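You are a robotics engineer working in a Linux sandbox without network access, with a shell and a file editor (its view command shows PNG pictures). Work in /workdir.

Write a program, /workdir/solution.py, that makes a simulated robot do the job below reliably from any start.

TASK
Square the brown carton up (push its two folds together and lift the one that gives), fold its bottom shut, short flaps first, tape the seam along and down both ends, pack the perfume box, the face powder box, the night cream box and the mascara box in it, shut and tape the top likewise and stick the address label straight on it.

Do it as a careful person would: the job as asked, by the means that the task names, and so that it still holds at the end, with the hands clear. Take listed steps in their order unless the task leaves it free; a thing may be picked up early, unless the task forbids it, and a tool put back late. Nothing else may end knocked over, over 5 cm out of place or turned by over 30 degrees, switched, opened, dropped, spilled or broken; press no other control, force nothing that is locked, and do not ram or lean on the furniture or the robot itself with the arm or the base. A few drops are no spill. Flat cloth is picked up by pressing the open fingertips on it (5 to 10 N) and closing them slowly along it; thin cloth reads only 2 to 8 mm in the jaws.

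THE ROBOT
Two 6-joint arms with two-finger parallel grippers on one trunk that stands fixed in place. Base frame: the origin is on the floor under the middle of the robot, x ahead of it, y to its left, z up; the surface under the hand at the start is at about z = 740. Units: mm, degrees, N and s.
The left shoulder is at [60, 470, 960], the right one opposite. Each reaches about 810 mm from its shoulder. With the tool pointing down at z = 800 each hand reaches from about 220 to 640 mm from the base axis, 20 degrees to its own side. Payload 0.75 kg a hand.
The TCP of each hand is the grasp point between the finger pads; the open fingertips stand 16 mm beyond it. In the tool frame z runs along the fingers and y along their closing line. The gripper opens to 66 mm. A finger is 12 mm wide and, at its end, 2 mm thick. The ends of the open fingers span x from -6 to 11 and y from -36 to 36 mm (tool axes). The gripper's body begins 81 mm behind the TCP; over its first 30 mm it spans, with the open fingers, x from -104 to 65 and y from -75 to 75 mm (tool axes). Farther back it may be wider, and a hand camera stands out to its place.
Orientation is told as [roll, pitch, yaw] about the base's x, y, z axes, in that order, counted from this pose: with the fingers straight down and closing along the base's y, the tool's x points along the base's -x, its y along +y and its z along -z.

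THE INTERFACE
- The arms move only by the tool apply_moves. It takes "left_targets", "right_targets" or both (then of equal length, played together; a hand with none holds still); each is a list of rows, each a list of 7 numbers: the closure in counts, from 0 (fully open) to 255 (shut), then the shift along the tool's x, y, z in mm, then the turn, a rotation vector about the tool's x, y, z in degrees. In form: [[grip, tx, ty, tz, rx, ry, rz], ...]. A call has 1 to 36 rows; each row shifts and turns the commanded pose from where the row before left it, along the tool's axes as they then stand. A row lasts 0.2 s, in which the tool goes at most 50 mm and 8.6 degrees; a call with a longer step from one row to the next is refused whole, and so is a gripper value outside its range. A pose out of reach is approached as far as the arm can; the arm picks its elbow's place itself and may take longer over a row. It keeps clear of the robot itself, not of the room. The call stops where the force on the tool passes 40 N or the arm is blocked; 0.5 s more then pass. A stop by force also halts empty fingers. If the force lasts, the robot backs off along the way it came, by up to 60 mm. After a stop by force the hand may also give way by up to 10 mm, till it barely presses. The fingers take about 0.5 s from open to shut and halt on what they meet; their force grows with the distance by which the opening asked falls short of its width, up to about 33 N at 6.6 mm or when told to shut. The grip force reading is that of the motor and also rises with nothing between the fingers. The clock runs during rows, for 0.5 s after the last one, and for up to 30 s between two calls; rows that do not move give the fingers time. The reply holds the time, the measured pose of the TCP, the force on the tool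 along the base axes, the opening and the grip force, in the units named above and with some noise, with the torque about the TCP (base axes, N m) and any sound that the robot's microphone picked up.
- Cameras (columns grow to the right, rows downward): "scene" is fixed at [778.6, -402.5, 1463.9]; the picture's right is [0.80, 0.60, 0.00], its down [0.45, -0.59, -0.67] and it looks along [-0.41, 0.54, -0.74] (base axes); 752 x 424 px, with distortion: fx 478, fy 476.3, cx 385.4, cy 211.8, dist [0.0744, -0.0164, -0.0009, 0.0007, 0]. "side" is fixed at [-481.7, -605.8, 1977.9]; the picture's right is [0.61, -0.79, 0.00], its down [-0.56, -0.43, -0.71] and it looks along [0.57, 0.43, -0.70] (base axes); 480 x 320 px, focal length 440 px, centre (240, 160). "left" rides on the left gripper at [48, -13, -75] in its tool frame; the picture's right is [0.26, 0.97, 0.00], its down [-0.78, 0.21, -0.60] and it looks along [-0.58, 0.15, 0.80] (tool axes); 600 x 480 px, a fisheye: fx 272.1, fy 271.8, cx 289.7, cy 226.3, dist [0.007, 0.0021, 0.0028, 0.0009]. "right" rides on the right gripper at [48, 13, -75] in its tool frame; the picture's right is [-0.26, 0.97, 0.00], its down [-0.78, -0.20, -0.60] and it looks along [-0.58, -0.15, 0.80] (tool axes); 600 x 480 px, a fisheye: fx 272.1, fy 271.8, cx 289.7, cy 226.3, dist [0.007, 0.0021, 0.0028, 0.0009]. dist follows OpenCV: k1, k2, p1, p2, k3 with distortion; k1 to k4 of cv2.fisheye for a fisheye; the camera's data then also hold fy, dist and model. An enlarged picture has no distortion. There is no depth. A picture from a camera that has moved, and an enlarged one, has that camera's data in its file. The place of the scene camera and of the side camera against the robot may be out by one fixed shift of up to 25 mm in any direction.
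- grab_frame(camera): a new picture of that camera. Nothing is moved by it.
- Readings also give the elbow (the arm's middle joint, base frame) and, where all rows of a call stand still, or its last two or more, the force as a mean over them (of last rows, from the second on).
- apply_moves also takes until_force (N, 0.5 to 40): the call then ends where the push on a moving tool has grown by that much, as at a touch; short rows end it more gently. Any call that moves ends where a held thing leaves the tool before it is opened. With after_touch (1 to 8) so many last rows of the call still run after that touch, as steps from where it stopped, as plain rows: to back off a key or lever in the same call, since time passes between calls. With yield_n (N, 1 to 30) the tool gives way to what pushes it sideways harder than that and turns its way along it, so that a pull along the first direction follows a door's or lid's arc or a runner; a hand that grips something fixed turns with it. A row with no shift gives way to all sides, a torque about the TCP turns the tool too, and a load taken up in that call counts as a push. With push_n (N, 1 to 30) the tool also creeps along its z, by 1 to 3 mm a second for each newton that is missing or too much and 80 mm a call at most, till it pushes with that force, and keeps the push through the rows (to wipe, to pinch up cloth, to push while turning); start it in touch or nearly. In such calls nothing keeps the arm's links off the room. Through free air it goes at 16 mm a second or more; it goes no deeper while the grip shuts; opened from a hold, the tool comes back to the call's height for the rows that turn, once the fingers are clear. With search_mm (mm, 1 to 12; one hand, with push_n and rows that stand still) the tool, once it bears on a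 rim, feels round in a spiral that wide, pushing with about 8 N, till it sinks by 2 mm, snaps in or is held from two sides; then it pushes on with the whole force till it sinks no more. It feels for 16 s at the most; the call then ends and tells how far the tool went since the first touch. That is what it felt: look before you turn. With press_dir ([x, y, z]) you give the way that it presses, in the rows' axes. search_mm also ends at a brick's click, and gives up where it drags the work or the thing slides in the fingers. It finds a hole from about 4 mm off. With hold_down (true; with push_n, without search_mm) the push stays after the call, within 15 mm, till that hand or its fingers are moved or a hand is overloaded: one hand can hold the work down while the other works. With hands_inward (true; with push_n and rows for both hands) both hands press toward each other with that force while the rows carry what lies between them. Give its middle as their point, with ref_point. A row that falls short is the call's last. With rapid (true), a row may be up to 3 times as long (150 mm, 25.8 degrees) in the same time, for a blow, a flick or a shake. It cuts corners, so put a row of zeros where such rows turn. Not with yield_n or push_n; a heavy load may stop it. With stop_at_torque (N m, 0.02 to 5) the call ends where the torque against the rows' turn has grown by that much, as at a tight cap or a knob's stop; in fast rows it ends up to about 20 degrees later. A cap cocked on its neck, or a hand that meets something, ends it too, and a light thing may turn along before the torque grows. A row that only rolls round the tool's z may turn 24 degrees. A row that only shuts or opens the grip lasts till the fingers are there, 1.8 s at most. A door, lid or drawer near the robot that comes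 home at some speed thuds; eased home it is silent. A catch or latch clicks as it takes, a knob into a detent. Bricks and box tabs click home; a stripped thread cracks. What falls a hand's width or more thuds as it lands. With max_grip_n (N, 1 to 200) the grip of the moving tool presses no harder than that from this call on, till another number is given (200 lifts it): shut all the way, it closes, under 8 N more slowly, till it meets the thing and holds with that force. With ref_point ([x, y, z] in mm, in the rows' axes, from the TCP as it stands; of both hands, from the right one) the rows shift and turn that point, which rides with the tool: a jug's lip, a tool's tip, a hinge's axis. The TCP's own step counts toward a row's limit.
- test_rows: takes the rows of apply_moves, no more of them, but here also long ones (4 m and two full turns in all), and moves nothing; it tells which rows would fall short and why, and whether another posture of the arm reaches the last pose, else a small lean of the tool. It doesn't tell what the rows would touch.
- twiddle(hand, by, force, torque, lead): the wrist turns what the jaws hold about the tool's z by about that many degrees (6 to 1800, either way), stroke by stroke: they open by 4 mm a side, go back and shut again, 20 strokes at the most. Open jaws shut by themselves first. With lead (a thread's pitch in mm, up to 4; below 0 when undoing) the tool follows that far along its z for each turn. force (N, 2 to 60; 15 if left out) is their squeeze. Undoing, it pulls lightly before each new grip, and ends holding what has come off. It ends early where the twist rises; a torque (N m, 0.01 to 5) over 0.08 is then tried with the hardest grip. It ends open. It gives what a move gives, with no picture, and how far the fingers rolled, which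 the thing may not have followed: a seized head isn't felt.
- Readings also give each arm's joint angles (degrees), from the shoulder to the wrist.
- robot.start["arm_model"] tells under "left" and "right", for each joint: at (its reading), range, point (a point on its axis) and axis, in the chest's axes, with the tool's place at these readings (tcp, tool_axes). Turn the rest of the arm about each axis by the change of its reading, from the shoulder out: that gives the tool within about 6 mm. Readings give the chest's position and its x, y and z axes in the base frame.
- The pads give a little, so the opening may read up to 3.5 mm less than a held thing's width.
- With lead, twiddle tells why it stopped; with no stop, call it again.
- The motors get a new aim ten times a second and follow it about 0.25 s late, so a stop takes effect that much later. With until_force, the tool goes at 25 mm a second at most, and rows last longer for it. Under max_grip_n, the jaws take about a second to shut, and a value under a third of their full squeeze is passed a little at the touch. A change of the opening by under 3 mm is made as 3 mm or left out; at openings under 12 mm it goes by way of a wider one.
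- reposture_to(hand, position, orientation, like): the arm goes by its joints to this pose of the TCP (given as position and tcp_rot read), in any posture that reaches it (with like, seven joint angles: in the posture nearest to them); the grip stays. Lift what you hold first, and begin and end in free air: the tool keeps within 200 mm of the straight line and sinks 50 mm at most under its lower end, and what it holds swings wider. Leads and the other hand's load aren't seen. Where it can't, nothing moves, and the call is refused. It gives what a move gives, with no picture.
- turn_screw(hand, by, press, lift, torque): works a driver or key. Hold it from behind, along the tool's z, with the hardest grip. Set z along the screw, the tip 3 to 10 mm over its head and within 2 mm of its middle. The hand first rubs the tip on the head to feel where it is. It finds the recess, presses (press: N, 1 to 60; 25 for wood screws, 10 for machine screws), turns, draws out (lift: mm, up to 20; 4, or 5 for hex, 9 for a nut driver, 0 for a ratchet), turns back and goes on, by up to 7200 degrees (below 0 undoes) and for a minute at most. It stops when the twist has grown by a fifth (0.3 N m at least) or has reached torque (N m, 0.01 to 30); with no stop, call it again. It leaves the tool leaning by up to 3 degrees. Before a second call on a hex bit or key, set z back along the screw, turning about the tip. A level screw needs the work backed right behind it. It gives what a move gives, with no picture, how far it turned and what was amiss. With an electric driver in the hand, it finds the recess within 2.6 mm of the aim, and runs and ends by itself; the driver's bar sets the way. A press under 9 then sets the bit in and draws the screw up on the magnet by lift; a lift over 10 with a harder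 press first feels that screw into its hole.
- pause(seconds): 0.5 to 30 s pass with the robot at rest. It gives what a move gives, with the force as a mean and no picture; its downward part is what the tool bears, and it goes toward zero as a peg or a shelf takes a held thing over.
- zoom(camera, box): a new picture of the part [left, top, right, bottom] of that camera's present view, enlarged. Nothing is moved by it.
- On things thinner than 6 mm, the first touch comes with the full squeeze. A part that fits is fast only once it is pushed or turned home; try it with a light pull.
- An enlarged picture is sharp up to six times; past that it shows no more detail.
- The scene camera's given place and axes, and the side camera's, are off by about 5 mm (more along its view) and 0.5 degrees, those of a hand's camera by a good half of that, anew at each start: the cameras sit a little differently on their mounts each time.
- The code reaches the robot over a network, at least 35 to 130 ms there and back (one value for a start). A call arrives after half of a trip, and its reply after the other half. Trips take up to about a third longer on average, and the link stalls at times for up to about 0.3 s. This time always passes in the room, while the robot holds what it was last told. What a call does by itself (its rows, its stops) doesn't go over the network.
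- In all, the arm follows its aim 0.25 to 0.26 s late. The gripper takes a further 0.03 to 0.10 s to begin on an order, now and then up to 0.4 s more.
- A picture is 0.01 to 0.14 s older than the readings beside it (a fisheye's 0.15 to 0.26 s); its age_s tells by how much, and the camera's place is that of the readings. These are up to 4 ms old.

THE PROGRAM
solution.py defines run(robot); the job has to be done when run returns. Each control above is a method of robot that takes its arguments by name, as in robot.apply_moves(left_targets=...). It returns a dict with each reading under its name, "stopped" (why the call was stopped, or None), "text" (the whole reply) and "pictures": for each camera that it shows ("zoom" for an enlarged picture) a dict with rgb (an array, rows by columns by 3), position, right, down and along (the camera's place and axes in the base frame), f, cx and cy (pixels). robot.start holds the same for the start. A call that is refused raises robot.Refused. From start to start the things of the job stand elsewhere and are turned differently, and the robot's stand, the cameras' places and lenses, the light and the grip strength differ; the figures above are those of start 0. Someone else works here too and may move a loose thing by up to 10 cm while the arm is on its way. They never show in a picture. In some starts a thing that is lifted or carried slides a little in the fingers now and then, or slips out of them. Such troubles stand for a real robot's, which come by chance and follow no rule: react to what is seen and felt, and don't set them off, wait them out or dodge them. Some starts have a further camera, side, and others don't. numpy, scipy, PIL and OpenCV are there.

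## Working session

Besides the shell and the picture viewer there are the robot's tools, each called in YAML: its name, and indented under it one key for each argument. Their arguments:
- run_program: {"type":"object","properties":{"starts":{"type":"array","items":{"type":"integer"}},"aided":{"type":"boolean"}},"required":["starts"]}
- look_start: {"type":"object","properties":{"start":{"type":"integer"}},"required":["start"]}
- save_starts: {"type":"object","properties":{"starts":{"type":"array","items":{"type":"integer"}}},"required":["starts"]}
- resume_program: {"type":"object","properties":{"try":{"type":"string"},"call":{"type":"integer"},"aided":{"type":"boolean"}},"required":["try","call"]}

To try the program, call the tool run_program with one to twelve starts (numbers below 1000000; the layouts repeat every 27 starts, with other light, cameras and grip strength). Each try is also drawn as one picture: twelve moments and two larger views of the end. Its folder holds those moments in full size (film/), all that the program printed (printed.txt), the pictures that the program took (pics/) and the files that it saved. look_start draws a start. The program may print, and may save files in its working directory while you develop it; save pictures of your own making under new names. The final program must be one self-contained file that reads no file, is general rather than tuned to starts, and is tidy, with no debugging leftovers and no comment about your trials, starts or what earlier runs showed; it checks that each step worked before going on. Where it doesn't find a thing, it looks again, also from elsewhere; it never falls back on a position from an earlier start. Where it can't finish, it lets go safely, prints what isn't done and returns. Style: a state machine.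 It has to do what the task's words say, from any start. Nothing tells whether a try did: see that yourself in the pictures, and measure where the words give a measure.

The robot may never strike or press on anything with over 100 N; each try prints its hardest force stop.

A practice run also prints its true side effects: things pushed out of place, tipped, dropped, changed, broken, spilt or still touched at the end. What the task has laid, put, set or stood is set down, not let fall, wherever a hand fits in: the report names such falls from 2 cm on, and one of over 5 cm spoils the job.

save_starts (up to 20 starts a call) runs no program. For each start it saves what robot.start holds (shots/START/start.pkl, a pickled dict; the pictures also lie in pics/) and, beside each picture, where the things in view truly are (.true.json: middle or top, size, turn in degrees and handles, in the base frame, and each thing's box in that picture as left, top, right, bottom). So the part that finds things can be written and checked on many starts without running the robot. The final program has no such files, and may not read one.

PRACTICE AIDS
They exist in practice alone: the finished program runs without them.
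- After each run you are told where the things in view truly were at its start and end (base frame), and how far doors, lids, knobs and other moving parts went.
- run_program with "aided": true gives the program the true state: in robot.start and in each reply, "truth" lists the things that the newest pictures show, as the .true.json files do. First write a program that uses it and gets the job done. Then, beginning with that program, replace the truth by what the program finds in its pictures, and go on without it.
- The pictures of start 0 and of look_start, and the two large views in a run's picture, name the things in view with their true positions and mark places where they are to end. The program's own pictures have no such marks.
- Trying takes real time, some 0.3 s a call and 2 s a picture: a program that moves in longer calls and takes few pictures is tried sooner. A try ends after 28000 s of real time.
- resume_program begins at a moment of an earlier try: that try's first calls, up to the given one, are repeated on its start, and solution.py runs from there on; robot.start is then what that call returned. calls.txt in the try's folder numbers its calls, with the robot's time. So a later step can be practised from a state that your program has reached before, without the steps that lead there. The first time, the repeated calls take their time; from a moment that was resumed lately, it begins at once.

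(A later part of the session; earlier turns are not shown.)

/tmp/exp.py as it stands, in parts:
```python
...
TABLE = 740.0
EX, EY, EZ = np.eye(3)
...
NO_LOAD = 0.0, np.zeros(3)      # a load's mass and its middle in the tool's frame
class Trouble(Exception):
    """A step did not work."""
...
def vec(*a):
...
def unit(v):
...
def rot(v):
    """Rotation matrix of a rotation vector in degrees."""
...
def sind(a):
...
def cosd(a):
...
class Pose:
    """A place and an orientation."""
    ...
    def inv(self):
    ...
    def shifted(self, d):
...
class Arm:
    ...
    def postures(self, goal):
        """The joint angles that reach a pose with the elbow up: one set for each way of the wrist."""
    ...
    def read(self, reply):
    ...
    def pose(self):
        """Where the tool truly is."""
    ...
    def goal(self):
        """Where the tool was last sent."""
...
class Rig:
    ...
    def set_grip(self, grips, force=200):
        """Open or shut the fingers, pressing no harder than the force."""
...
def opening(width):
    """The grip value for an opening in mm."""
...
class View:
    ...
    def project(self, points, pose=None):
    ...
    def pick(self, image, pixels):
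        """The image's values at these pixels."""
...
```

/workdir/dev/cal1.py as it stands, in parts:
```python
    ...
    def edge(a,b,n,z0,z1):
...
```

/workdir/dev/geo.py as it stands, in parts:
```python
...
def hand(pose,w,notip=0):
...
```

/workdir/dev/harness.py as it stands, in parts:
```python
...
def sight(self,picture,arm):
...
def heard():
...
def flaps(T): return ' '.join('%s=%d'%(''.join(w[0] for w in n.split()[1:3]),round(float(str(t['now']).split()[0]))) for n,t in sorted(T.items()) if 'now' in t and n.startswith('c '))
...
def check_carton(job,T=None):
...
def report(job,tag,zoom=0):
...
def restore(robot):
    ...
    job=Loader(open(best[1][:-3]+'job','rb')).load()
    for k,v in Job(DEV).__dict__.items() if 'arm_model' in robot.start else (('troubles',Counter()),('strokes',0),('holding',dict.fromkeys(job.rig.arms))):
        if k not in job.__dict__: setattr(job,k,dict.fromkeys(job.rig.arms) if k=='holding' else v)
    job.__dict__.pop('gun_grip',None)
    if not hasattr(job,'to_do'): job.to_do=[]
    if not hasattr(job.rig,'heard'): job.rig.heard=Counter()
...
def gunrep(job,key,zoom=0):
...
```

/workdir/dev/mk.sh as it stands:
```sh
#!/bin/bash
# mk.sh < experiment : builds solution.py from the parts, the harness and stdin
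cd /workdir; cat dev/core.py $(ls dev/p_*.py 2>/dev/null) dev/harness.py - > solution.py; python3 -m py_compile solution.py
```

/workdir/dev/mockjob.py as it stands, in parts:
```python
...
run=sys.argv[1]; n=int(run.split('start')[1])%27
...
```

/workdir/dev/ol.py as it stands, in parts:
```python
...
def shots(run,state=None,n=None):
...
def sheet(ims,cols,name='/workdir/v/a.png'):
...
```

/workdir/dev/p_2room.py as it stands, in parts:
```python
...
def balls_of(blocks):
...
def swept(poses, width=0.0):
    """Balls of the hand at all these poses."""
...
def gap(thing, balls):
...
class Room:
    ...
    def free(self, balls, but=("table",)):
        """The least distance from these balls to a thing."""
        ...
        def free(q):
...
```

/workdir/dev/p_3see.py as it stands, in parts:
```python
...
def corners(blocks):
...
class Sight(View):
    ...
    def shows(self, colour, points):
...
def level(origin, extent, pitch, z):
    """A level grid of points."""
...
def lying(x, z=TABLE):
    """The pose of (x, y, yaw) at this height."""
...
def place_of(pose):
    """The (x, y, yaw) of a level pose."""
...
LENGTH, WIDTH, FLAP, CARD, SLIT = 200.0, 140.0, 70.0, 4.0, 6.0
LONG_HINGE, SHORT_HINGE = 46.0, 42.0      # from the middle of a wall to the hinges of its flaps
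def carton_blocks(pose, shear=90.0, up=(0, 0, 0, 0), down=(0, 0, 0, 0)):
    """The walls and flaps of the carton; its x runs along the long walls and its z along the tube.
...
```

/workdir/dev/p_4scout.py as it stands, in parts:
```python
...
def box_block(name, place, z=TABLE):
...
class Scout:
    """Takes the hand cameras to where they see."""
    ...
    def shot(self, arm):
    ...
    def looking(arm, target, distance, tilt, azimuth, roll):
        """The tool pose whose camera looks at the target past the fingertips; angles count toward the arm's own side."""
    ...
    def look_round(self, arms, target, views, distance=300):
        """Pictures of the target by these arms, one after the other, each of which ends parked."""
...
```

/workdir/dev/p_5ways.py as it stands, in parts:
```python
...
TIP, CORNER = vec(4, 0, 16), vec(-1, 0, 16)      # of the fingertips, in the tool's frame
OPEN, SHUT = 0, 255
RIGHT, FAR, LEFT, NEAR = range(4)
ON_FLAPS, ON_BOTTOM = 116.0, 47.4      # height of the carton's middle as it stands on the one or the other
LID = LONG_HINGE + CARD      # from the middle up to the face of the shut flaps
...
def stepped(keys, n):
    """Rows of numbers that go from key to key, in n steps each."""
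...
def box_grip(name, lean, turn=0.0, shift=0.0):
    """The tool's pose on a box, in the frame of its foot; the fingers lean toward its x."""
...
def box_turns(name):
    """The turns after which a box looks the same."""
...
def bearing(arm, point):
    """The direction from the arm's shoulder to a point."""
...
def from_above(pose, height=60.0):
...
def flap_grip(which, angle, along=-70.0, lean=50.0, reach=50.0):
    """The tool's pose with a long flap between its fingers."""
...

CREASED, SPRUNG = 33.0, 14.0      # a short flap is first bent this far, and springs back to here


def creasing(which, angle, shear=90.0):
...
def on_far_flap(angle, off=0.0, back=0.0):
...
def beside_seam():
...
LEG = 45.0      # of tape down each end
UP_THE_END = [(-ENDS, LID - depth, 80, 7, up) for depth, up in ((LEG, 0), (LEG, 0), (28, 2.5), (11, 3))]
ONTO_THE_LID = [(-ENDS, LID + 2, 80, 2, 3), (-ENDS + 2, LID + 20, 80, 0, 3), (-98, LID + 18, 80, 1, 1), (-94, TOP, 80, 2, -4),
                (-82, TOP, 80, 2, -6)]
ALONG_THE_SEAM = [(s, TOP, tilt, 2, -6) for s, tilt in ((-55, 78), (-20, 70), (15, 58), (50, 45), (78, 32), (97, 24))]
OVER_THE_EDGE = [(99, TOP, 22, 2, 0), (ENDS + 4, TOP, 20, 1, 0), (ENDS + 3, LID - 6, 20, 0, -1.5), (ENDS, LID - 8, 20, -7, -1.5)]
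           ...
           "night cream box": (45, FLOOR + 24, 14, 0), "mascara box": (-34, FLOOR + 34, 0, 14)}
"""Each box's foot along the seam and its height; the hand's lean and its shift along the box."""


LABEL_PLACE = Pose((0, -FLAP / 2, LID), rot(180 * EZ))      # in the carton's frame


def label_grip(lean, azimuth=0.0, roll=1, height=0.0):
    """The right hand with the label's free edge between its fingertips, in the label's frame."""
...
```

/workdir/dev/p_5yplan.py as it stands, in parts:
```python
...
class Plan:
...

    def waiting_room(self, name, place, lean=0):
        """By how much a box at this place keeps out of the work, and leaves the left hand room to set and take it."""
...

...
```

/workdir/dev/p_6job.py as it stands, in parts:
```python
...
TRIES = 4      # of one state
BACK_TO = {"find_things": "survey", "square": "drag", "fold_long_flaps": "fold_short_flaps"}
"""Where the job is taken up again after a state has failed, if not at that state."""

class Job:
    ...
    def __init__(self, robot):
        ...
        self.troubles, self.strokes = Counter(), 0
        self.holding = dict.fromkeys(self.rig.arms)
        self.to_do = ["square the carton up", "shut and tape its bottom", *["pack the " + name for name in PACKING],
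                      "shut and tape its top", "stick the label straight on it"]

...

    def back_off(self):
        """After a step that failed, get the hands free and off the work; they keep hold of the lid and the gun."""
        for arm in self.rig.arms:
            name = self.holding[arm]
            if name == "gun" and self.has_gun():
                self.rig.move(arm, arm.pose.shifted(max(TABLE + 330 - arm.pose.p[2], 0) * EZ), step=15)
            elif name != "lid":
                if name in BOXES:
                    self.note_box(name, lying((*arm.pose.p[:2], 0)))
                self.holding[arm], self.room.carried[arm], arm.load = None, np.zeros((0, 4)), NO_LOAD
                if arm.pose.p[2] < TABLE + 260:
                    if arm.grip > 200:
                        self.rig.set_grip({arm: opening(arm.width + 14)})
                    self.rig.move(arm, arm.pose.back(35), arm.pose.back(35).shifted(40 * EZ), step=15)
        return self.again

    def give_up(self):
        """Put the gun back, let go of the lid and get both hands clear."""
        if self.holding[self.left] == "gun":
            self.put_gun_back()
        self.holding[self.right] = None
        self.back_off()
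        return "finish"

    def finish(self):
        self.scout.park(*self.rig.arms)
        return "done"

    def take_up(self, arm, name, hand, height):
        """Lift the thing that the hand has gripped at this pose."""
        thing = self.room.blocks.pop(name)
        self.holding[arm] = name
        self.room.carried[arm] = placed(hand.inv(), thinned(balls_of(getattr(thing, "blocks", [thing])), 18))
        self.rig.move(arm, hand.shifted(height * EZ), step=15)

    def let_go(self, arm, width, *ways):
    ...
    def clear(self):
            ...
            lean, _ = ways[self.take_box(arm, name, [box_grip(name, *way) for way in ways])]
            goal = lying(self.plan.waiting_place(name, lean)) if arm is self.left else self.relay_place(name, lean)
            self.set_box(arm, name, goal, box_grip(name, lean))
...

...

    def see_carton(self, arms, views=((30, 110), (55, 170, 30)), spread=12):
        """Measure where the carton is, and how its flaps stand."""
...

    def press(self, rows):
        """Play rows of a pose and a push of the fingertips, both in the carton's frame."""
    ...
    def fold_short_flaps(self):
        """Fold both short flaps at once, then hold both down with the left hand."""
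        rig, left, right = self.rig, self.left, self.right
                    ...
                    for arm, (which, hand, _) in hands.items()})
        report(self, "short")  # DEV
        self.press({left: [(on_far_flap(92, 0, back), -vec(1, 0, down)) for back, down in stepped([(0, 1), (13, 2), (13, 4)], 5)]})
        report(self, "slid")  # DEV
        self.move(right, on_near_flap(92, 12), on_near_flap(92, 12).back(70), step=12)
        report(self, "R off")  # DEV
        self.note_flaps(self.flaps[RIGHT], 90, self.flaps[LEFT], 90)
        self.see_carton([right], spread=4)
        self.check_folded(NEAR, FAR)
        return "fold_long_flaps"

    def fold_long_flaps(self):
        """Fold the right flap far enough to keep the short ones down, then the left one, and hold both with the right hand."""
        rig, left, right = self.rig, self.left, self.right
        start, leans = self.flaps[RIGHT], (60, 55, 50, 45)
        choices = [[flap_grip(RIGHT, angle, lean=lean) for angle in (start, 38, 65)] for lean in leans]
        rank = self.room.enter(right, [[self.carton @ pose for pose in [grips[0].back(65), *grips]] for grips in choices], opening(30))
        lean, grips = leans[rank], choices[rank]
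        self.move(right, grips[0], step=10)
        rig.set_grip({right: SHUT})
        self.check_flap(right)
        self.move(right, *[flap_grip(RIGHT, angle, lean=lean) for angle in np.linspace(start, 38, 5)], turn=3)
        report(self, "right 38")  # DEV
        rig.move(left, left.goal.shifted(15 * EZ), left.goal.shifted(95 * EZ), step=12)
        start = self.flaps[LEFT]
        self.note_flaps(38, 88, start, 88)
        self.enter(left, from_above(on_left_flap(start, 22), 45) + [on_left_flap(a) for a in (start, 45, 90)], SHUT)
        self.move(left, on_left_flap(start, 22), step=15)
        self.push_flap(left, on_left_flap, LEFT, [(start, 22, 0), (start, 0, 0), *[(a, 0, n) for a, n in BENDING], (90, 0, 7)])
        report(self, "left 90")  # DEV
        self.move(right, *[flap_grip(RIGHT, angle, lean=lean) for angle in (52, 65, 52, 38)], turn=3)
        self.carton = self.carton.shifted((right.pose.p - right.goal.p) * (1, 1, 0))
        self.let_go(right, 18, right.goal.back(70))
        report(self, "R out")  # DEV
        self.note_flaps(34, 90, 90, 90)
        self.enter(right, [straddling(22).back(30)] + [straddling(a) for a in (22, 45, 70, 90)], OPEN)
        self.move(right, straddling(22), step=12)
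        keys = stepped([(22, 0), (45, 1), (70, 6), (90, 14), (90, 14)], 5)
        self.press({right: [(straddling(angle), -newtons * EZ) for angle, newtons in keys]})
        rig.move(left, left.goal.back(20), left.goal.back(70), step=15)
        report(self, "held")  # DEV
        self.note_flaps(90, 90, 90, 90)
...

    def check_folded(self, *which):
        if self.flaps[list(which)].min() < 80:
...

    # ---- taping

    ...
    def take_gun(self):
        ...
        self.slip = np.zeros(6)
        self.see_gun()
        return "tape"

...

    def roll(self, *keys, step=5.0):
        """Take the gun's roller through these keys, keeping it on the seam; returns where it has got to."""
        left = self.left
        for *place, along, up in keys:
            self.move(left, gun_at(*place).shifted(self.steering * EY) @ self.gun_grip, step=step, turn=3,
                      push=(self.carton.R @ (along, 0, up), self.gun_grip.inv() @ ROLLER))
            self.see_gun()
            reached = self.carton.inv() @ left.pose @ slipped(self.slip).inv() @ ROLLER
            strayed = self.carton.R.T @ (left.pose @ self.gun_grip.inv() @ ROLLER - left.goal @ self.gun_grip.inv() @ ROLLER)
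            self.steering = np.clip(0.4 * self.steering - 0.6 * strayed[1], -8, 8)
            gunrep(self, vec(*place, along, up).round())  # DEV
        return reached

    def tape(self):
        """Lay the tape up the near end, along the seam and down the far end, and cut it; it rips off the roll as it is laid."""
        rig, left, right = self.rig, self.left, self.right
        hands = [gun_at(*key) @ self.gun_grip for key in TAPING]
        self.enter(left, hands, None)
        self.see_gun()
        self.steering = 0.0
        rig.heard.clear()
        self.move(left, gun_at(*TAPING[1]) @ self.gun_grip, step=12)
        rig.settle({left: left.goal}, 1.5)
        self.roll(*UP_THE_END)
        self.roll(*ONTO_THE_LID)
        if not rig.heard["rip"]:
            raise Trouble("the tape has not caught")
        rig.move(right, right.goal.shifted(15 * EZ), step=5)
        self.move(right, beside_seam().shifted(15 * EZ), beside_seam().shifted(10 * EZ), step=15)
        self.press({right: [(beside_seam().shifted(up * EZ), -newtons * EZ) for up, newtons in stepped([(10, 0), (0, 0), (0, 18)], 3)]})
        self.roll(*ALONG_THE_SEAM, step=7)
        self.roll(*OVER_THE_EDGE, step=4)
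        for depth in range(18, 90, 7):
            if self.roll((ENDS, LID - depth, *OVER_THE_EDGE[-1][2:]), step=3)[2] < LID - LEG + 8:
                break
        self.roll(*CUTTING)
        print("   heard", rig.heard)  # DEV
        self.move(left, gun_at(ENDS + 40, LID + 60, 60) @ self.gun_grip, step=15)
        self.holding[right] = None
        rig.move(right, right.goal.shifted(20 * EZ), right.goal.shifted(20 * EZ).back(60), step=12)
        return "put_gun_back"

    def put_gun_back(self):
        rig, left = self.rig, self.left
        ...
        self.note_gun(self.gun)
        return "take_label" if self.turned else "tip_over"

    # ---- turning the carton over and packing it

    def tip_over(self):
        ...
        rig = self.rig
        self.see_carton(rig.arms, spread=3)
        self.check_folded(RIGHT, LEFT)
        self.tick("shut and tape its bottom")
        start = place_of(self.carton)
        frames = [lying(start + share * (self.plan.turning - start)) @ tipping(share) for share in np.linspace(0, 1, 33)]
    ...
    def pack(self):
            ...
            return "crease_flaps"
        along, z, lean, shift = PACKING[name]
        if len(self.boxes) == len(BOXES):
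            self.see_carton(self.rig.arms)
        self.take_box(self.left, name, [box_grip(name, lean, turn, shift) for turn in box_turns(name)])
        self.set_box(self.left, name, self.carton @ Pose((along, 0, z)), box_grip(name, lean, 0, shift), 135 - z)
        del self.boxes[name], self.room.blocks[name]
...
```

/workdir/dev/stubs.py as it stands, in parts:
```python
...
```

View /workdir/v/a.png

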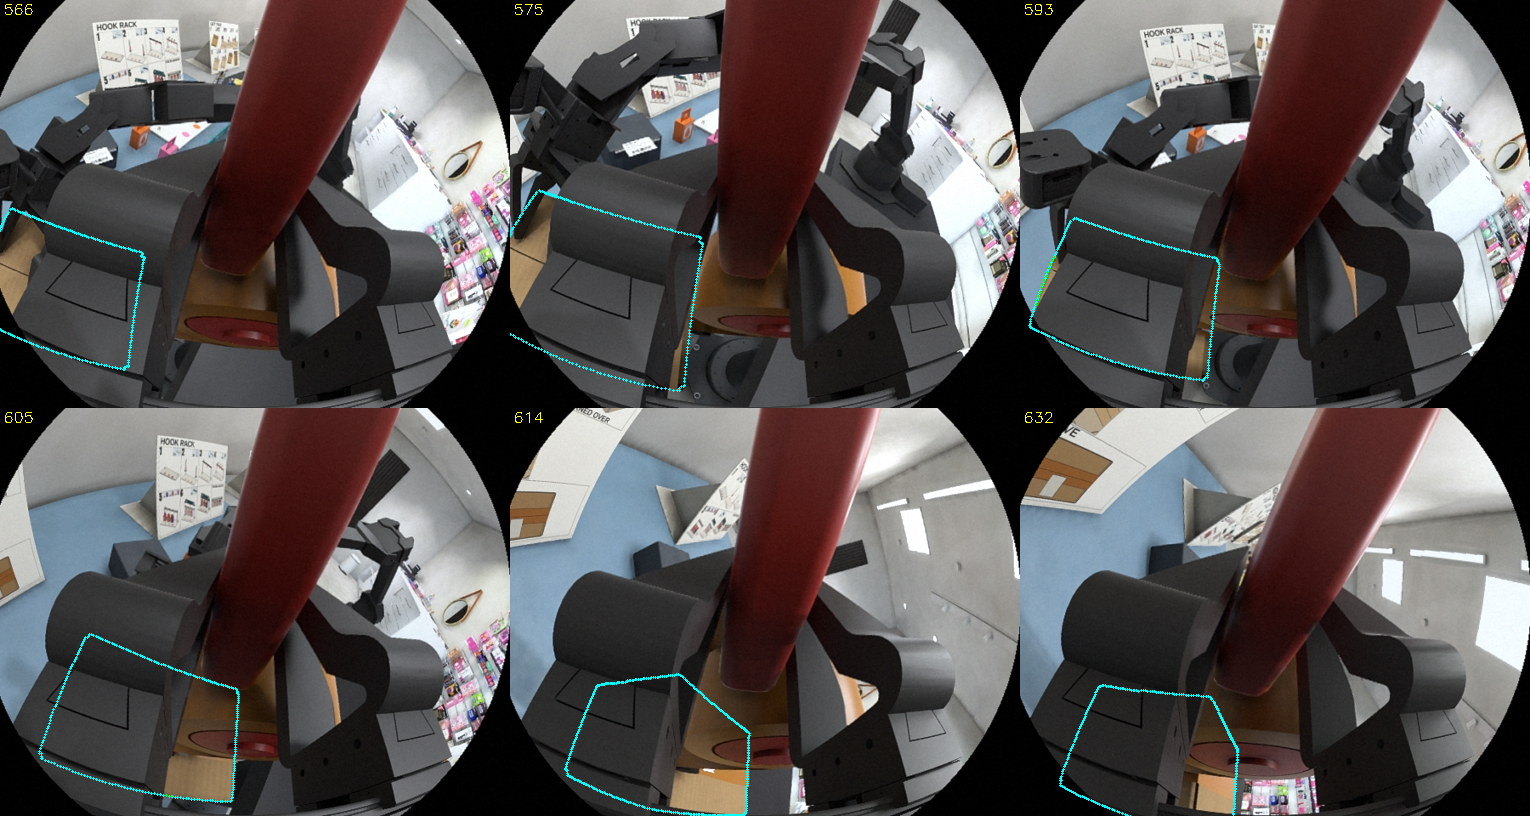

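```bash
cd /workdir; grep -l "== tip_over\|== take_label" runs/*/printed.txt | tr '\n' ' '; cat > /tmp/a.py <<'E'
exec(open('/workdir/dev/ol.py').read())
ims=[]
for f in sorted(glob.glob('runs/*/printed.txt')):
  for state,z in (('tip_over',ON_FLAPS),('take_label',ON_BOTTOM)):
    t=open(f).read(); r=f.split('/')[1]
    if '== '+state not in t: continue
    l=[l for l in t.split('== '+state)[1].splitlines() if l.startswith('   carton [')]
    S,A=shots(r,state)
    if not l or len(S)<4 or len(ims)>=16: continue
    x0=vec(list(map(float,l[0].split('[')[1].split(']')[0].split()))); C=lying(x0,TABLE+z); print(r,state)
    for s in S[:4]:
        u=np.arange(-180,180,1.); P=np.stack([np.clip(u,-104,104),0*u,LID-np.maximum(np.abs(u)-104,0)],1)[None]+np.arange(70,-70,-1.)[:,None,None]*EY
        ims.append(np.pad(s.pick(s.raw,s.project(C@P))[...,::-1],((2,2),(2,2),(0,0))))
sheet(ims,4)
E
python3 /tmp/a.py
```

```text
runs/100_start6/printed.txt runs/101_start6/printed.txt runs/105_start6/printed.txt runs/106_start22/printed.txt 100_start6 tip_over
101_start6 tip_over
105_start6 take_label
106_start22 tip_over
```

View /workdir/v/a.png

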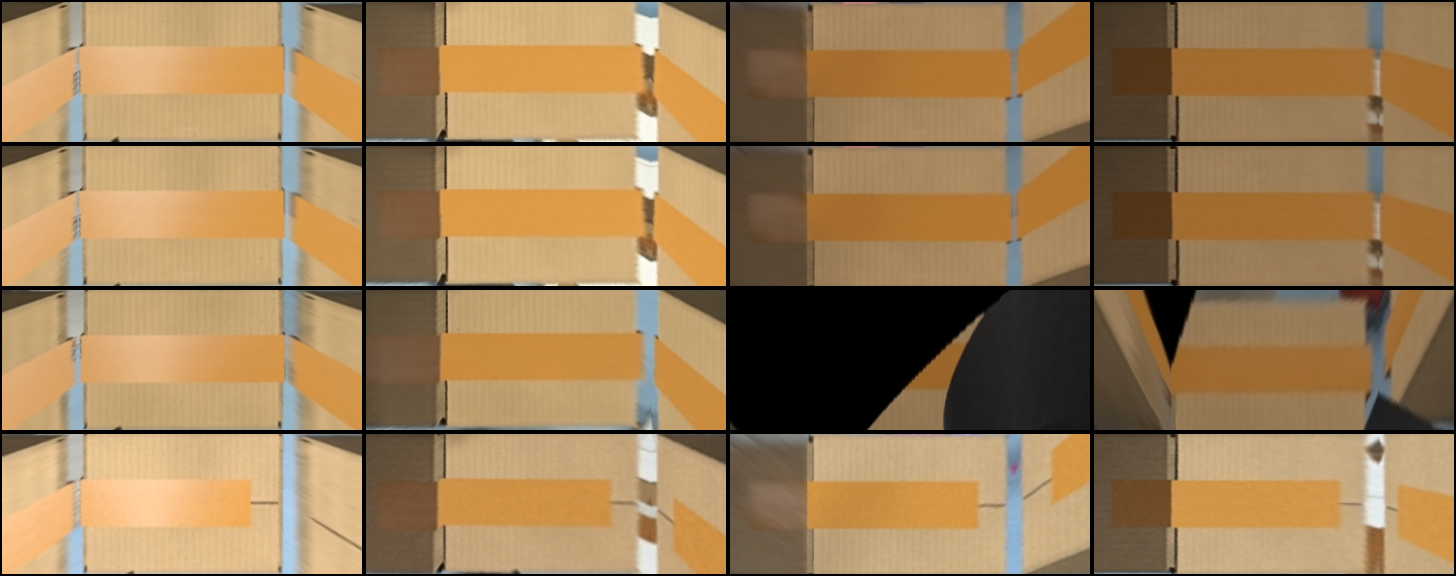

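```bash
cd /workdir; cat >> dev/p_3see.py <<'E'


def flap_edges(sight, frame):
    """Where along this level frame's x the folded short flaps end, lit card against the dark gap: (near, far)."""
    points = frame @ level((-52, 8), (104.5, 26), 0.5, 0)
    light = np.mean(sight.shows("card", points) * np.exp(sight.pick(sight.tone, sight.project(points))[..., 2]), 1)
    step, along = (light[8:] - light[:-8]) / (light.max() + 0.05), np.arange(-50, 50.5, 0.5)
    found = [step * side * (side * along > 8) for side in (-1, 1)]
    return [along[edge > 0.8 * edge.max()].mean() if edge.max() > 0.15 else np.nan for edge in found]


def tape_shown(sights, carton, leg):
    """Whether the pictures show tape at each place up the near end, along the seam and down the far end."""
    end, lid = LENGTH / 2 + CARD, LONG_HINGE + CARD
    depths = np.arange(14, leg, 6.0)
    places = [(-end, lid - d, -EX) for d in depths[::-1]] + [(s, lid, EZ) for s in range(-94, 95, 8)] + [(end, lid - d, EX) for d in depths]
    shown = []
    for s, z, normal in places:
        points = carton @ vec([(s, y, z) for y in (-10, -5, 5, 10, -50, -40, 40, 50)])
        tones = [v.pick(v.tone, v.project(points))[:, :2] for v in sights if v.shows("card", points[4:]).min() > 0.5
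                 and unit(v.pose.p - points[0]) @ carton.R @ normal > 0.25]
        shown.append(max([np.linalg.norm((tone[:4].mean(0) - tone[4:].mean(0)) * (1, 2)) for tone in tones] + [0]))
    return vec(shown)
E
cat > /tmp/a.py <<'E'
exec(open('/workdir/dev/ol.py').read())
for r,state,z in (('100_start6','tip_over',ON_FLAPS),('105_start6','take_label',ON_BOTTOM),('106_start22','tip_over',ON_FLAPS)):
    t=open('runs/%s/printed.txt'%r).read()
    l=[l for l in t.split('== '+state)[1].splitlines() if l.startswith('   carton [')]
    S,A=shots(r,state)
    x0=vec(list(map(float,l[0].split('[')[1].split(']')[0].split()))); C=lying(x0,TABLE+z); print(r,state)
    for s in S[:4]: print(' '.join('%d'%v for v in (100*tape_shown([s],C,80))[::2]))
S,A=shots('108_start4','fold_short_flaps')
for s in S[4:]:
    if s.arm.name=='left': print(flap_edges(s,Pose(s.tool@TIP,rot(26.6*EZ))))
L=A['left']
for st in ((375,105,24),(405,70,24),(405,120,20)):
  for z in (ON_FLAPS,ON_BOTTOM):
    P=lying(st,TABLE+z)@vec(104,0,20); ok=[]
    for d,tilt,az,roll in product((200,),(30,45,60),(30,50,70),(0,90,-90,150,-150)):
        if any(20<q[4]<120 and q[1]<56 and np.abs(q[[3,5]]).max()<165 for q in L.postures(Scout.looking(L,P,d,tilt,az,roll))): ok.append((round(100*sind(tilt)*cosd(az-st[2])),tilt,az,roll))
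    print(st,z,sorted(ok)[::-1][:5])
E
python3 /tmp/a.py
```

```text
100_start6 tip_over
0 0 0 0 0 0 14 9 7 7 8 14 24 33 43 49 53 56 0 0 0 0 0
0 12 18 19 21 24 63 64 65 65 65 64 64 63 63 62 61 0 0 0 0 0 0
0 0 0 0 0 0 72 71 70 71 72 73 74 73 74 75 75 80 0 0 0 0 0
0 3 58 59 57 59 69 69 70 70 71 69 69 66 66 65 62 73 0 0 0 0 0
105_start6 take_label
0 0 0 0 0 0 19 12 9 9 9 12 20 30 38 46 50 53 0 0 0 0 0
12 11 11 12 13 15 67 66 66 64 64 64 64 64 61 61 62 0 0 0 0 0 0
0 0 0 0 0 0 0 0 0 0 0 0 0 0 0 0 0 0 0 0 0 0 0
0 0 0 0 0 0 61 58 54 53 52 53 53 54 54 54 52 0 0 0 0 0 0
106_start22 tip_over
0 0 0 0 0 0 19 13 7 4 5 12 20 30 40 48 0 0 0 0 0 0 0
1 18 21 20 23 25 64 65 66 65 66 66 64 64 62 61 1 14 0 0 0 0 0
0 0 0 0 0 0 72 70 71 71 71 70 70 72 71 73 2 0 0 0 0 0 0
1 6 48 46 48 52 66 66 66 67 67 66 66 64 64 60 1 19 0 0 0 0 0
[nan, np.float64(9.75)]
[np.float64(-37.0), np.float64(24.25)]
[nan, np.float64(24.25)]
(375, 105, 24) 116.0 [(78, 60, 50, 150), (70, 45, 30, 150), (64, 45, 50, 150), (64, 45, 50, -90), (60, 60, 70, 150)]
(375, 105, 24) 47.4 [(78, 60, 50, 150), (78, 60, 50, -150), (70, 45, 30, 150), (64, 45, 50, 150), (64, 45, 50, -90)]
(405, 70, 24) 116.0 [(78, 60, 50, 150), (64, 45, 50, 150), (60, 60, 70, 150), (60, 60, 70, -90), (60, 60, 70, -150)]
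(405, 70, 24) 47.4 [(64, 45, 50, 150), (60, 60, 70, 150), (60, 60, 70, -90), (60, 60, 70, -150), (50, 30, 30, 150)]
(405, 120, 20) 116.0 [(75, 60, 50, 150), (61, 45, 50, 150), (56, 60, 70, 150), (56, 60, 70, -90), (56, 60, 70, -150)]
(405, 120, 20) 47.4 [(75, 60, 50, 150), (75, 60, 50, -150), (61, 45, 50, 150), (56, 60, 70, 150), (56, 60, 70, -90)]
```

```bash
cd /workdir; python3 - <<'E'
p='dev/p_3see.py'; s=open(p).read()
i=s.index('def flap_edges')
s=s[:i]+'''def flap_edges(sight, frame):
    """Where along this level frame's x the folded short flaps end, lit card against the dim gap: (near, far)."""
    points = frame @ level((-62, 8), (124.5, 26), 0.5, 0)
    yellow = np.maximum(sight.pick(sight.rgb, sight.project(points)) @ (0, 1, -1), 0).mean(1)
    step, along = (yellow[8:] - yellow[:-8]) / (yellow.max() + 3), np.arange(-60, 60.5, 0.5)
    found = [step * side * (side * along > -10) for side in (-1, 1)]
    return vec([along[edge > 0.8 * edge.max()].mean() if edge.max() > 0.2 else np.nan for edge in found])


def tape_shown(sights, carton, leg):
    """Whether the pictures show tape at each place up the near end, along the seam and down the far end."""
    end, lid = LENGTH / 2 + CARD, LONG_HINGE + CARD
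    depths = np.linspace(16, leg, 4)
    places = [(-end, lid - d, -EX) for d in depths[::-1]] + [(s, lid, EZ) for s in range(-88, 89, 16)] + [(end, lid - d, EX) for d in depths]
    shown = []
    for s, z, normal in places:
        points = carton @ vec([(s, y, z) for y in (-10, -5, 5, 10, -50, -40, 40, 50)])
        tones = [v.pick(v.tone, v.project(points))[:, :2] for v in sights if v.shows("card", points[4:]).min() > 0.5
                 and unit(v.pose.p - points[0]) @ carton.R @ normal > 0.25]
        shown.append(max([np.linalg.norm((tone[:4].mean(0) - tone[4:].mean(0)) * (1, 2)) for tone in tones] + [0]))
    print("   tape", *(100 * vec(shown)).astype(int))  # DEV
    return vec(shown) > 0.12
'''
open(p,'w').write(s)

p='dev/p_5yplan.py'; s=open(p).read()
i=s.index('    def waiting_room')
s=s[:i]+'''    def hand_room(self, name, hand):
        """How much room the left hand has at this pose on a box."""
        bent = max([q[4] - 10 for q in self.rig.left.postures(hand) if abs(q[5]) < 160] + [-99])
        return min(bent, self.room.free(swept([hand], 66), ("table", "carton", name)))

    def waiting_room(self, name, place, *grips):
        """By how much a box at this place keeps out of the work, and leaves room to pack it and for these other grips."""
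        foot, block = lying(place), box_block(name, place)
        yield corners([block])[:, 0].min() - self.edge - 5
        yield self.rig.left.slack(foot @ box_grip(name, 0)) - 25
        yield gap(block, self.busy)
        yield self.room.free(balls_of([block]), ("table", "carton", name)) - 8
        yield max(self.hand_room(name, foot @ packing_grip(name, turn)) for turn in box_turns(name))
        yield from (self.hand_room(name, foot @ grip) for grip in grips)

    def waiting_place(self, name, grip):
        places = [(x, y, bearing(self.rig.left, (x, y)) + turn)
                  for x, y, turn in product(range(250, 660, 15), range(120, 640, 15), (0, -40, 40, -80, 80))]
        return self.best(places, (330, 450, 0), lambda x: self.waiting_room(name, x, grip))
'''
open(p,'w').write(s)

p='dev/p_5ways.py'; s=open(p).read()
s=s.replace('''"""Each box's foot along the seam and its height; the hand's lean and its shift along the box."""

''','''"""Each box's foot along the seam and its height; the hand's lean and its shift along the box."""


def packing_grip(name, turn=0.0):
    return box_grip(name, PACKING[name][2], turn, PACKING[name][3])

''')
open(p,'w').write(s)

p='dev/p_6job.py'; s=open(p).read()
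def rep(a,b):
    global s
    assert a in s,a
    s=s.replace(a,b)
rep('self.plan.waiting_place(name, lean)','self.plan.waiting_place(name, box_grip(name, lean))')
rep('''        along, z, lean, shift = PACKING[name]
''','''        along, z = PACKING[name][:2]
''')
rep('[box_grip(name, lean, turn, shift) for','[packing_grip(name, turn) for')
rep('box_grip(name, lean, 0, shift), 135','packing_grip(name), 135')
rep('''BACK_TO = {"find_things": "survey", "square": "drag", "fold_long_flaps": "fold_short_flaps"}''',
'''BACK_TO = {"find_things": "survey", "square": "drag", "hold_short_flaps": "fold_short_flaps", "trap_short_flaps": "fold_short_flaps",
           "fold_long_flaps": "press_left_flap", "shut_lid": "press_left_flap", "tape": "put_gun_back"}''')
# back off
i=s.index('    def back_off'); j=s.index('    def finish')
s=s[:i]+'''    def back_off(self):
        """After a step that failed, put back what was being carried and get the hands off the work; they keep the lid and the gun."""
        for arm in self.rig.arms:
            name, held = self.holding[arm], arm.grip == SHUT and arm.width > 0.8
            if name == "gun" and held:
                self.rig.move(arm, arm.pose.shifted(max(TABLE + 330 - arm.pose.p[2], 0) * EZ), step=15)
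            elif name and held:
                self.put_back(arm)
            elif name != "lid":
                if name:
                    self.room.blocks[name] = self.taken[arm][1]
                self.holding[arm], self.room.carried[arm], arm.load = None, np.zeros((0, 4)), NO_LOAD
                if arm.pose.p[2] < TABLE + 260:
                    if arm.grip > 200:
                        self.rig.set_grip({arm: opening(arm.width + 14)})
                    self.rig.move(arm, arm.pose.back(35), arm.pose.back(35).shifted(40 * EZ), step=15)
        return self.again

    def put_back(self, arm):
        """Set what the hand holds down where it was taken."""
        name, (hand, thing) = self.holding[arm], self.taken[arm]
        self.room.enter(arm, [from_above(hand, 50)], None, tuple(self.room.blocks)[1:])
        self.rig.move(arm, hand, step=6)
        self.let_go(arm, arm.width + 14, hand.back(45))
        self.room.blocks[name] = thing

    def give_up(self):
        """Put the gun back, let go of the lid and get both hands clear."""
        if self.holding[self.left] == "gun":
            self.put_gun_back()
        self.holding[self.right] = None
        self.back_off()
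        return "finish"

'''+s[j:]
rep('''        self.holding = dict.fromkeys(self.rig.arms)
''','''        self.holding, self.taken = dict.fromkeys(self.rig.arms), {}
''')
rep('''        self.holding[arm] = name
''','''        self.holding[arm], self.taken[arm] = name, (hand, thing)
''')
# short flaps
i=s.index('        report(self, "short")'); j=s.index('    def check_folded')
s=s[:i]+'''        report(self, "short")  # DEV
        self.flaps[[FAR, NEAR]] = HALF_OPEN
        return "hold_short_flaps"

    def hold_short_flaps(self):
        """Slide the left hand along till it has a finger on each short flap, which frees the right one."""
        left, right, back = self.left, self.right, 0.0
        holding = [(on_near_flap(100), vec(1, 0, -3.5))]

        def overlaps():
            edges = flap_edges(self.scout.shot(left), Pose(left.pose @ TIP, self.carton.R))
            print("   edges", edges)  # DEV
            return 35 - edges * (-1, 1)

        for _ in range(5):
            ahead = np.clip(np.nan_to_num(overlaps()[1] - 5), -20, 20)
            if abs(ahead) < 1.5:
                break
            self.press({left: [(on_far_flap(88, 0, back + t * ahead), -vec(np.sign(ahead), 0, 1)) for t in np.linspace(0, 1, 8)], right: holding})
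            back += ahead
        self.press({left: [(on_far_flap(92, 0, back), -down * EZ) for down in (1, 2, 3, 4)]})
        report(self, "slid")  # DEV
        self.move(right, on_near_flap(92, 12), on_near_flap(92, 12).back(70), step=12)
        report(self, "R off")  # DEV
        if not np.all(np.abs(overlaps() - 5) < 9):
            raise Trouble("a short flap has come up")
        self.carton = self.carton.shifted(self.carton.R @ ((13 - back) * EX))
        self.see_carton([right], spread=4, flaps=(self.flaps[RIGHT], 90, self.flaps[LEFT], 90))
        return "trap_short_flaps"

    def trap_short_flaps(self):
        """Fold the right flap far enough to keep the short ones down."""
        rig, left, right = self.rig, self.left, self.right
        start, leans = self.flaps[RIGHT], (60, 55, 50, 45)
        choices = [[flap_grip(RIGHT, angle, lean=lean) for angle in (start, 38, 65)] for lean in leans]
        rank = self.room.enter(right, [[self.carton @ pose for pose in [grips[0].back(65), *grips]] for grips in choices], opening(30))
        self.lean = leans[rank]
        self.move(right, choices[rank][0], step=10)
        rig.set_grip({right: SHUT})
        self.check_flap(right)
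        self.move(right, *[flap_grip(RIGHT, angle, lean=self.lean) for angle in np.linspace(start, 38, 5)], turn=3)
        report(self, "right 38")  # DEV
        self.check_flap(right)
        rig.move(left, left.goal.shifted(15 * EZ), left.goal.shifted(95 * EZ), step=12)
        self.note_flaps(38, 88, self.flaps[LEFT], 88)
        return "fold_long_flaps"

    def reach_left_flap(self):
        start = self.flaps[LEFT]
        self.enter(self.left, from_above(on_left_flap(start, 22), 45) + [on_left_flap(a) for a in (start, 50, 90)], SHUT)
        self.move(self.left, on_left_flap(start, 22), step=15)
        return [(start, 22, 0), (start, 0, 0)]

    def fold_long_flaps(self):
        """Fold the left flap down, while the right hand steadies the carton by the right one and then creases that."""
        left, right = self.left, self.right
        self.push_flap(left, on_left_flap, LEFT, self.reach_left_flap() + [(a, 0, n) for a, n in BENDING] + [(90, 0, 7)])
        report(self, "left 90")  # DEV
        self.flaps[LEFT] = HALF_OPEN
        self.move(right, *[flap_grip(RIGHT, angle, lean=self.lean) for angle in (52, 65, 52, 38)], turn=3)
        self.carton = self.carton.shifted((right.pose.p - right.goal.p) * (1, 1, 0))
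        self.let_go(right, 18, right.goal.back(70))
        report(self, "R out")  # DEV
        self.note_flaps(34, 90, HALF_OPEN, 90)
        return "shut_lid"

    def press_left_flap(self):
        """Press the left flap down again, after the long flaps have been let go without tape on them."""
        self.see_carton(self.rig.arms)
        keys = stepped(self.reach_left_flap() + [(90, 0, 2), (90, 0, 7)], 6)
        self.press({self.left: [(on_left_flap(angle, off), -newtons * EZ) for angle, off, newtons in keys]})
        return "shut_lid"

    def shut_lid(self):
        """Push the right flap down and hold both long flaps with the right hand."""
        rig, left, right = self.rig, self.left, self.right
        self.enter(right, [straddling(22).back(30)] + [straddling(a) for a in (22, 45, 70, 90)], OPEN)
        self.move(right, straddling(22), step=12)
        keys = stepped([(22, 0), (45, 1), (70, 6), (90, 14), (90, 14)], 5)
        self.press({right: [(straddling(angle), -newtons * EZ) for angle, newtons in keys]})
        rig.move(left, left.goal.back(20), left.goal.back(70), step=15)
        report(self, "held")  # DEV
        self.check_folded(self.see_carton([left], ((30, 110), (55, 170, 30), (45, 60, -30)), 3, (90,) * 4))
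        self.holding[right] = "lid"
        return "take_gun"

    @staticmethod
    def check_folded(flaps):
        if flaps.min() < 80:
            raise Trouble("the flaps are not down")

'''+s[s.index('    # ---- taping'):]
rep('''        """Fold both short flaps at once, then hold both down with the left hand."""''','''        """Fold both short flaps at once."""''')
i=s.index('    def see_carton'); j=s.index('    def press(self, rows)')
s=s[:i]+'''    def see_carton(self, arms, views=((30, 110), (55, 170, 30)), spread=12, flaps=None):
        """Measure where the carton is and how its flaps stand; those given as 90 are held down, and will spring back."""
        held = np.zeros(4, bool) if flaps is None else vec(flaps) == 90
        self.sights = self.scout.look_round(arms, self.carton @ (30 * EZ), views, 330)
        x = self.measure_carton(self.sights, lambda x: carton_blocks(lying(x) @ self.stance, x[3], x[4:], [90 * self.turned] * 4),
                                (*place_of(self.carton @ self.stance.inv()), self.shear, *np.where(held, 90, self.flaps)),
                                (10, 10, 5, 3, *[spread] * 4))
        self.carton, self.shear, self.flaps = lying(x) @ self.stance, x[3], np.where(held, self.flaps, x[4:])
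        check_carton(self)  # DEV
        return x[4:]

'''+s[j:]
open(p,'w').write(s)
E
```

```text
(no output)
```

```bash
cd /workdir; cat > /tmp/ed.py <<'E'
class F:
    def __init__(s,p): s.p='/workdir/dev/'+p; s.s=open(s.p).read()
    def rep(s,a,b):
        assert a in s.s,a
        s.s=s.s.replace(a,b); open(s.p,'w').write(s.s)
    def span(s,a,b,new):
        i=s.s.index(a); j=s.s.index(b,i+1) if b else len(s.s); s.s=s.s[:i]+new+s.s[j:]; open(s.p,'w').write(s.s)
E
cp /tmp/ed.py dev/ed.py; cd dev; python3 - <<'E'
from ed import F
f=F('p_6job.py')
f.span('    def see_carton','    def press(self, rows)','''    def see_carton(self, arms, views=((30, 110), (55, 170, 30)), down=()):
        """Measure where the carton is and how its flaps stand, some of which should be down; returns the pictures."""
        down = np.isin(ALL_FLAPS, down)
        sights = self.scout.look_round(arms, self.carton @ (30 * EZ), views, 330)
        x = self.measure_carton(sights, lambda x: carton_blocks(lying(x) @ self.stance, x[3], x[4:], [90 * self.turned] * 4),
                                (*place_of(self.carton @ self.stance.inv()), self.shear, *np.where(down, 90, self.flaps)),
                                (10, 10, 5, 3, *np.where(down, 3, 12)))
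        self.carton, self.shear, self.flaps = lying(x) @ self.stance, x[3], np.where(down, self.flaps, x[4:])
        check_carton(self)  # DEV
        if np.any(x[4:][down] < 80):
            raise Trouble("the flaps are not down")
        return sights

''')
f.rep('self.see_carton([right], spread=4, flaps=(self.flaps[RIGHT], 90, self.flaps[LEFT], 90))','self.see_carton([right], down=(FAR, NEAR))')
f.span('        self.check_folded(self.see_carton([left]','    # ---- taping','''        self.see_carton([left], ((30, 110), (55, 170, 30), (45, 60, -30)), ALL_FLAPS)
        self.holding[right] = "lid"
        return "take_gun"

''')
f.rep('''        rig.move(left, left.goal.back(20), left.goal.back(70), step=15)
''','''        self.flaps[RIGHT] = max(self.flaps[RIGHT], HALF_OPEN)
        rig.move(left, left.goal.back(20), left.goal.back(70), step=15)
''')
f.span('BACK_TO = ','"""Where the job','''BACK_TO = {"find_things": "survey", "square": "drag", "hold_short_flaps": "fold_short_flaps", "trap_short_flaps": "fold_short_flaps",
           "fold_long_flaps": "press_left_flap", "shut_lid": "press_left_flap", "start_tape": "put_gun_back",
           "run_tape": "put_gun_back", "check_tape": "press_left_flap"}
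''')
f.rep('''        self.see_gun()
        return "tape"''','''        self.see_gun()
        return "start_tape"''')
f.span('    def roll(self','    def put_gun_back','''    def roll(self, *keys, step=5.0):
        """Take the gun's roller through these keys, keeping it on the seam; returns where it has got to."""
        left = self.left
        for *place, along, up in keys:
            self.move(left, gun_at(*place).shifted(self.steering * EY) @ self.gun_grip, step=step, turn=3,
                      push=(self.carton.R @ (along, 0, up), self.gun_grip.inv() @ ROLLER))
            self.see_gun()
            reached, meant = (self.carton.inv() @ hand @ slipped(self.slip).inv() @ ROLLER for hand in (left.pose, left.goal))
            self.steering = np.clip(0.4 * self.steering - 0.6 * (reached - meant)[1], -8, 8)
            gunrep(self, vec(*place, along, up).round())  # DEV
        return reached

    def start_tape(self):
        """Lay the tape up the near end and onto the lid; it rips off the roll as it is laid."""
        rig, left = self.rig, self.left
        self.enter(left, [gun_at(*key) @ self.gun_grip for key in TAPING], None)
        self.see_gun()
        self.steering = 0.0
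        rig.heard.clear()
        self.move(left, gun_at(*TAPING[1]) @ self.gun_grip, step=12)
        rig.settle({left: left.goal}, 1.5)
        self.roll(*UP_THE_END, *ONTO_THE_LID)
        if rig.heard["rip"] < 2 or rig.heard["snap"]:
            raise Trouble("the tape has not caught")
        return "run_tape"

    def run_tape(self):
        """With the right hand beside the seam, lay the tape along it and down the far end, and cut it."""
        rig, left, right = self.rig, self.left, self.right
        self.holding[right] = None
        rig.move(right, right.goal.shifted(15 * EZ), step=5)
        self.move(right, beside_seam().shifted(15 * EZ), beside_seam().shifted(10 * EZ), step=15)
        self.press({right: [(beside_seam().shifted(up * EZ), -newtons * EZ) for up, newtons in stepped([(10, 0), (0, 0), (0, 18)], 3)]})
        self.roll(*ALONG_THE_SEAM, step=7)
        self.roll(*OVER_THE_EDGE, step=4)
        for depth in range(18, 90, 7):
            if self.roll((ENDS, LID - depth, *OVER_THE_EDGE[-1][2:]), step=3)[2] < LID - LEG + 5:
                break
        self.roll(*CUTTING)
        self.move(left, gun_at(ENDS + 40, LID + 60, 60) @ self.gun_grip, step=15)
        print("   heard", rig.heard)  # DEV
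        rig.move(right, right.goal.shifted(20 * EZ), right.goal.shifted(20 * EZ).back(60), step=12)
        return "put_gun_back"

''')
f.span('        return "take_label" if self.turned else "tip_over"','    # ---- turning','''        return "take_gun" if self.holding[self.right] else "check_tape"

    def check_tape(self):
        """See whether the tape runs all the way; if not, the seam is taped again."""
        sights = self.see_carton(self.rig.arms, down=ALL_FLAPS)
        sights += self.scout.look_round([self.left], self.carton @ vec(LENGTH / 2, 0, 20), ((50, 50, 150),), 200)
        near_end, seam, far_end = np.split(tape_shown(sights, self.carton, LEG - 10), (4, -4))
        if seam.any():
            self.flaps[:] = 90
        if near_end.all() and seam.all() and far_end.all():
            self.tick("shut and tape its " + ("top" if self.turned else "bottom"))
        elif self.troubles["check_tape"] < 2 or not seam.any():
            raise Trouble("the tape does not run all the way")
        return "take_label" if self.turned else "tip_over"

''')
f.rep('''        self.see_carton(rig.arms, spread=3)
        self.check_folded(RIGHT, LEFT)
        self.tick("shut and tape its bottom")
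''','''        self.see_carton(rig.arms, ((30, 110),))
''')
f.rep('''        self.see_carton(rig.arms, spread=3)
        self.check_folded(RIGHT, LEFT)
        self.tick("shut and tape its top")
''','')
f=F('p_5ways.py')
f.rep('RIGHT, FAR, LEFT, NEAR = range(4)','RIGHT, FAR, LEFT, NEAR = ALL_FLAPS = range(4)')
f.rep('''# a short flap is first bent this far, and springs back to here
''','''# a short flap is first bent this far, and springs back to here
HALF_OPEN = 47.0      # a flap that has been folded down springs back to here
''')
f.rep('UP_THE_END = [(-ENDS, LID - depth, 80, 7, up) for depth, up in ((LEG, 0), (LEG, 0), (28, 2.5), (11, 3))]',
 'UP_THE_END = [(-ENDS, LID - depth, 80, *push) for depth, *push in ((LEG, 4, 0), (LEG, 7, 0), (LEG, 7, 0), (28, 7, 2.5), (11, 7, 3))]')
f.rep('((-55, 78), (-20, 70), (15, 58), (50, 45), (78, 32), (97, 24))','((-60, 78), (-35, 74), (-10, 67), (15, 58), (40, 49), (60, 41), (78, 32), (95, 24))')
f=F('harness.py')
f.rep("(('troubles',Counter()),","(('troubles',Counter()),('taken',{}),")
f.rep("    if not hasattr(job,'to_do')","    if job.state=='tape': job.state='start_tape'\n    if not hasattr(job,'to_do')")
E
cd ..; cat >> dev/stubs.py <<'E'
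flap_edges=lambda *a:vec(-30,30)
tape_shown=lambda *a:np.ones(20,bool)
def _n(s,r): s.heard.update(['rip']); return _note(s,r)
Rig.note=_n
_ch=Room.choose
def ch(s,arm,paths,width=None,but=(),enough=15.):
    r=_ch(s,arm,paths,width,but,enough)
    if r[2]<8: print('    tight',min((round(v),k) for q in r[1] for k,v in s.gaps(arm,q,width,None,but).items()))
    return r
Room.choose=ch
E
(echo "END='done'"; cat dev/std.txt) | dev/mk.sh
cat > dev/mj.sh <<'E'
#!/bin/bash
# mj.sh run... : mock the current solution.py (checks that need physics are disabled); full output in /tmp/mock/RUN.txt
cd /workdir; mkdir -p /tmp/mock; cp solution.py /tmp/keep.py; sed -i 's/^\( *\)raise Trouble("\(the carton did not give\|a finger has\).*/\1pass/; s/if not 5 < closer < 24:/if False:/' solution.py
printf '%s\n' "$@" | OMP_NUM_THREADS=1 xargs -P2 -I{} sh -c "timeout ${T:-500} python3 -u dev/mockjob.py {} > /tmp/mock/{}.txt 2>&1"; cp /tmp/keep.py solution.py
for r in "$@"; do echo "-- $r"; awk '/^== /{s=$2} /^== end/{print} /tight/{printf "%s%s;", s,$0} /^[a-z_]+: |Error|^  File/{print}' /tmp/mock/$r.txt | tr -s ' ' | cut -c1-420 | head -12; done
E
dev/mj.sh 106_start1 073_start22 106_start12 106_start4
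```

```text
-- 106_start1
start_tape tight (4, 'clutter');== end at done (call 891, 1495 s) 0 to do
-- 073_start22
drag tight (-8, 'night cream box');drag: no room for the left hand
drag tight (-8, 'night cream box');drag: no room for the left hand
drag tight (-8, 'night cream box');drag: no room for the left hand
drag tight (-8, 'night cream box');drag: no room for the left hand
== end at done (call 144, 233 s) 8 to do
-- 106_start12
start_tape tight (-1, 'clutter');== end at done (call 871, 1434 s) 0 to do
-- 106_start4
square tight (1, 'feeder');shut_lid: the right arm has no posture for its way
shut_lid: the right arm has no posture for its way
shut_lid: the right arm has no posture for its way
shut_lid: the right arm has no posture for its way
== end at done (call 361, 690 s) 7 to do
```

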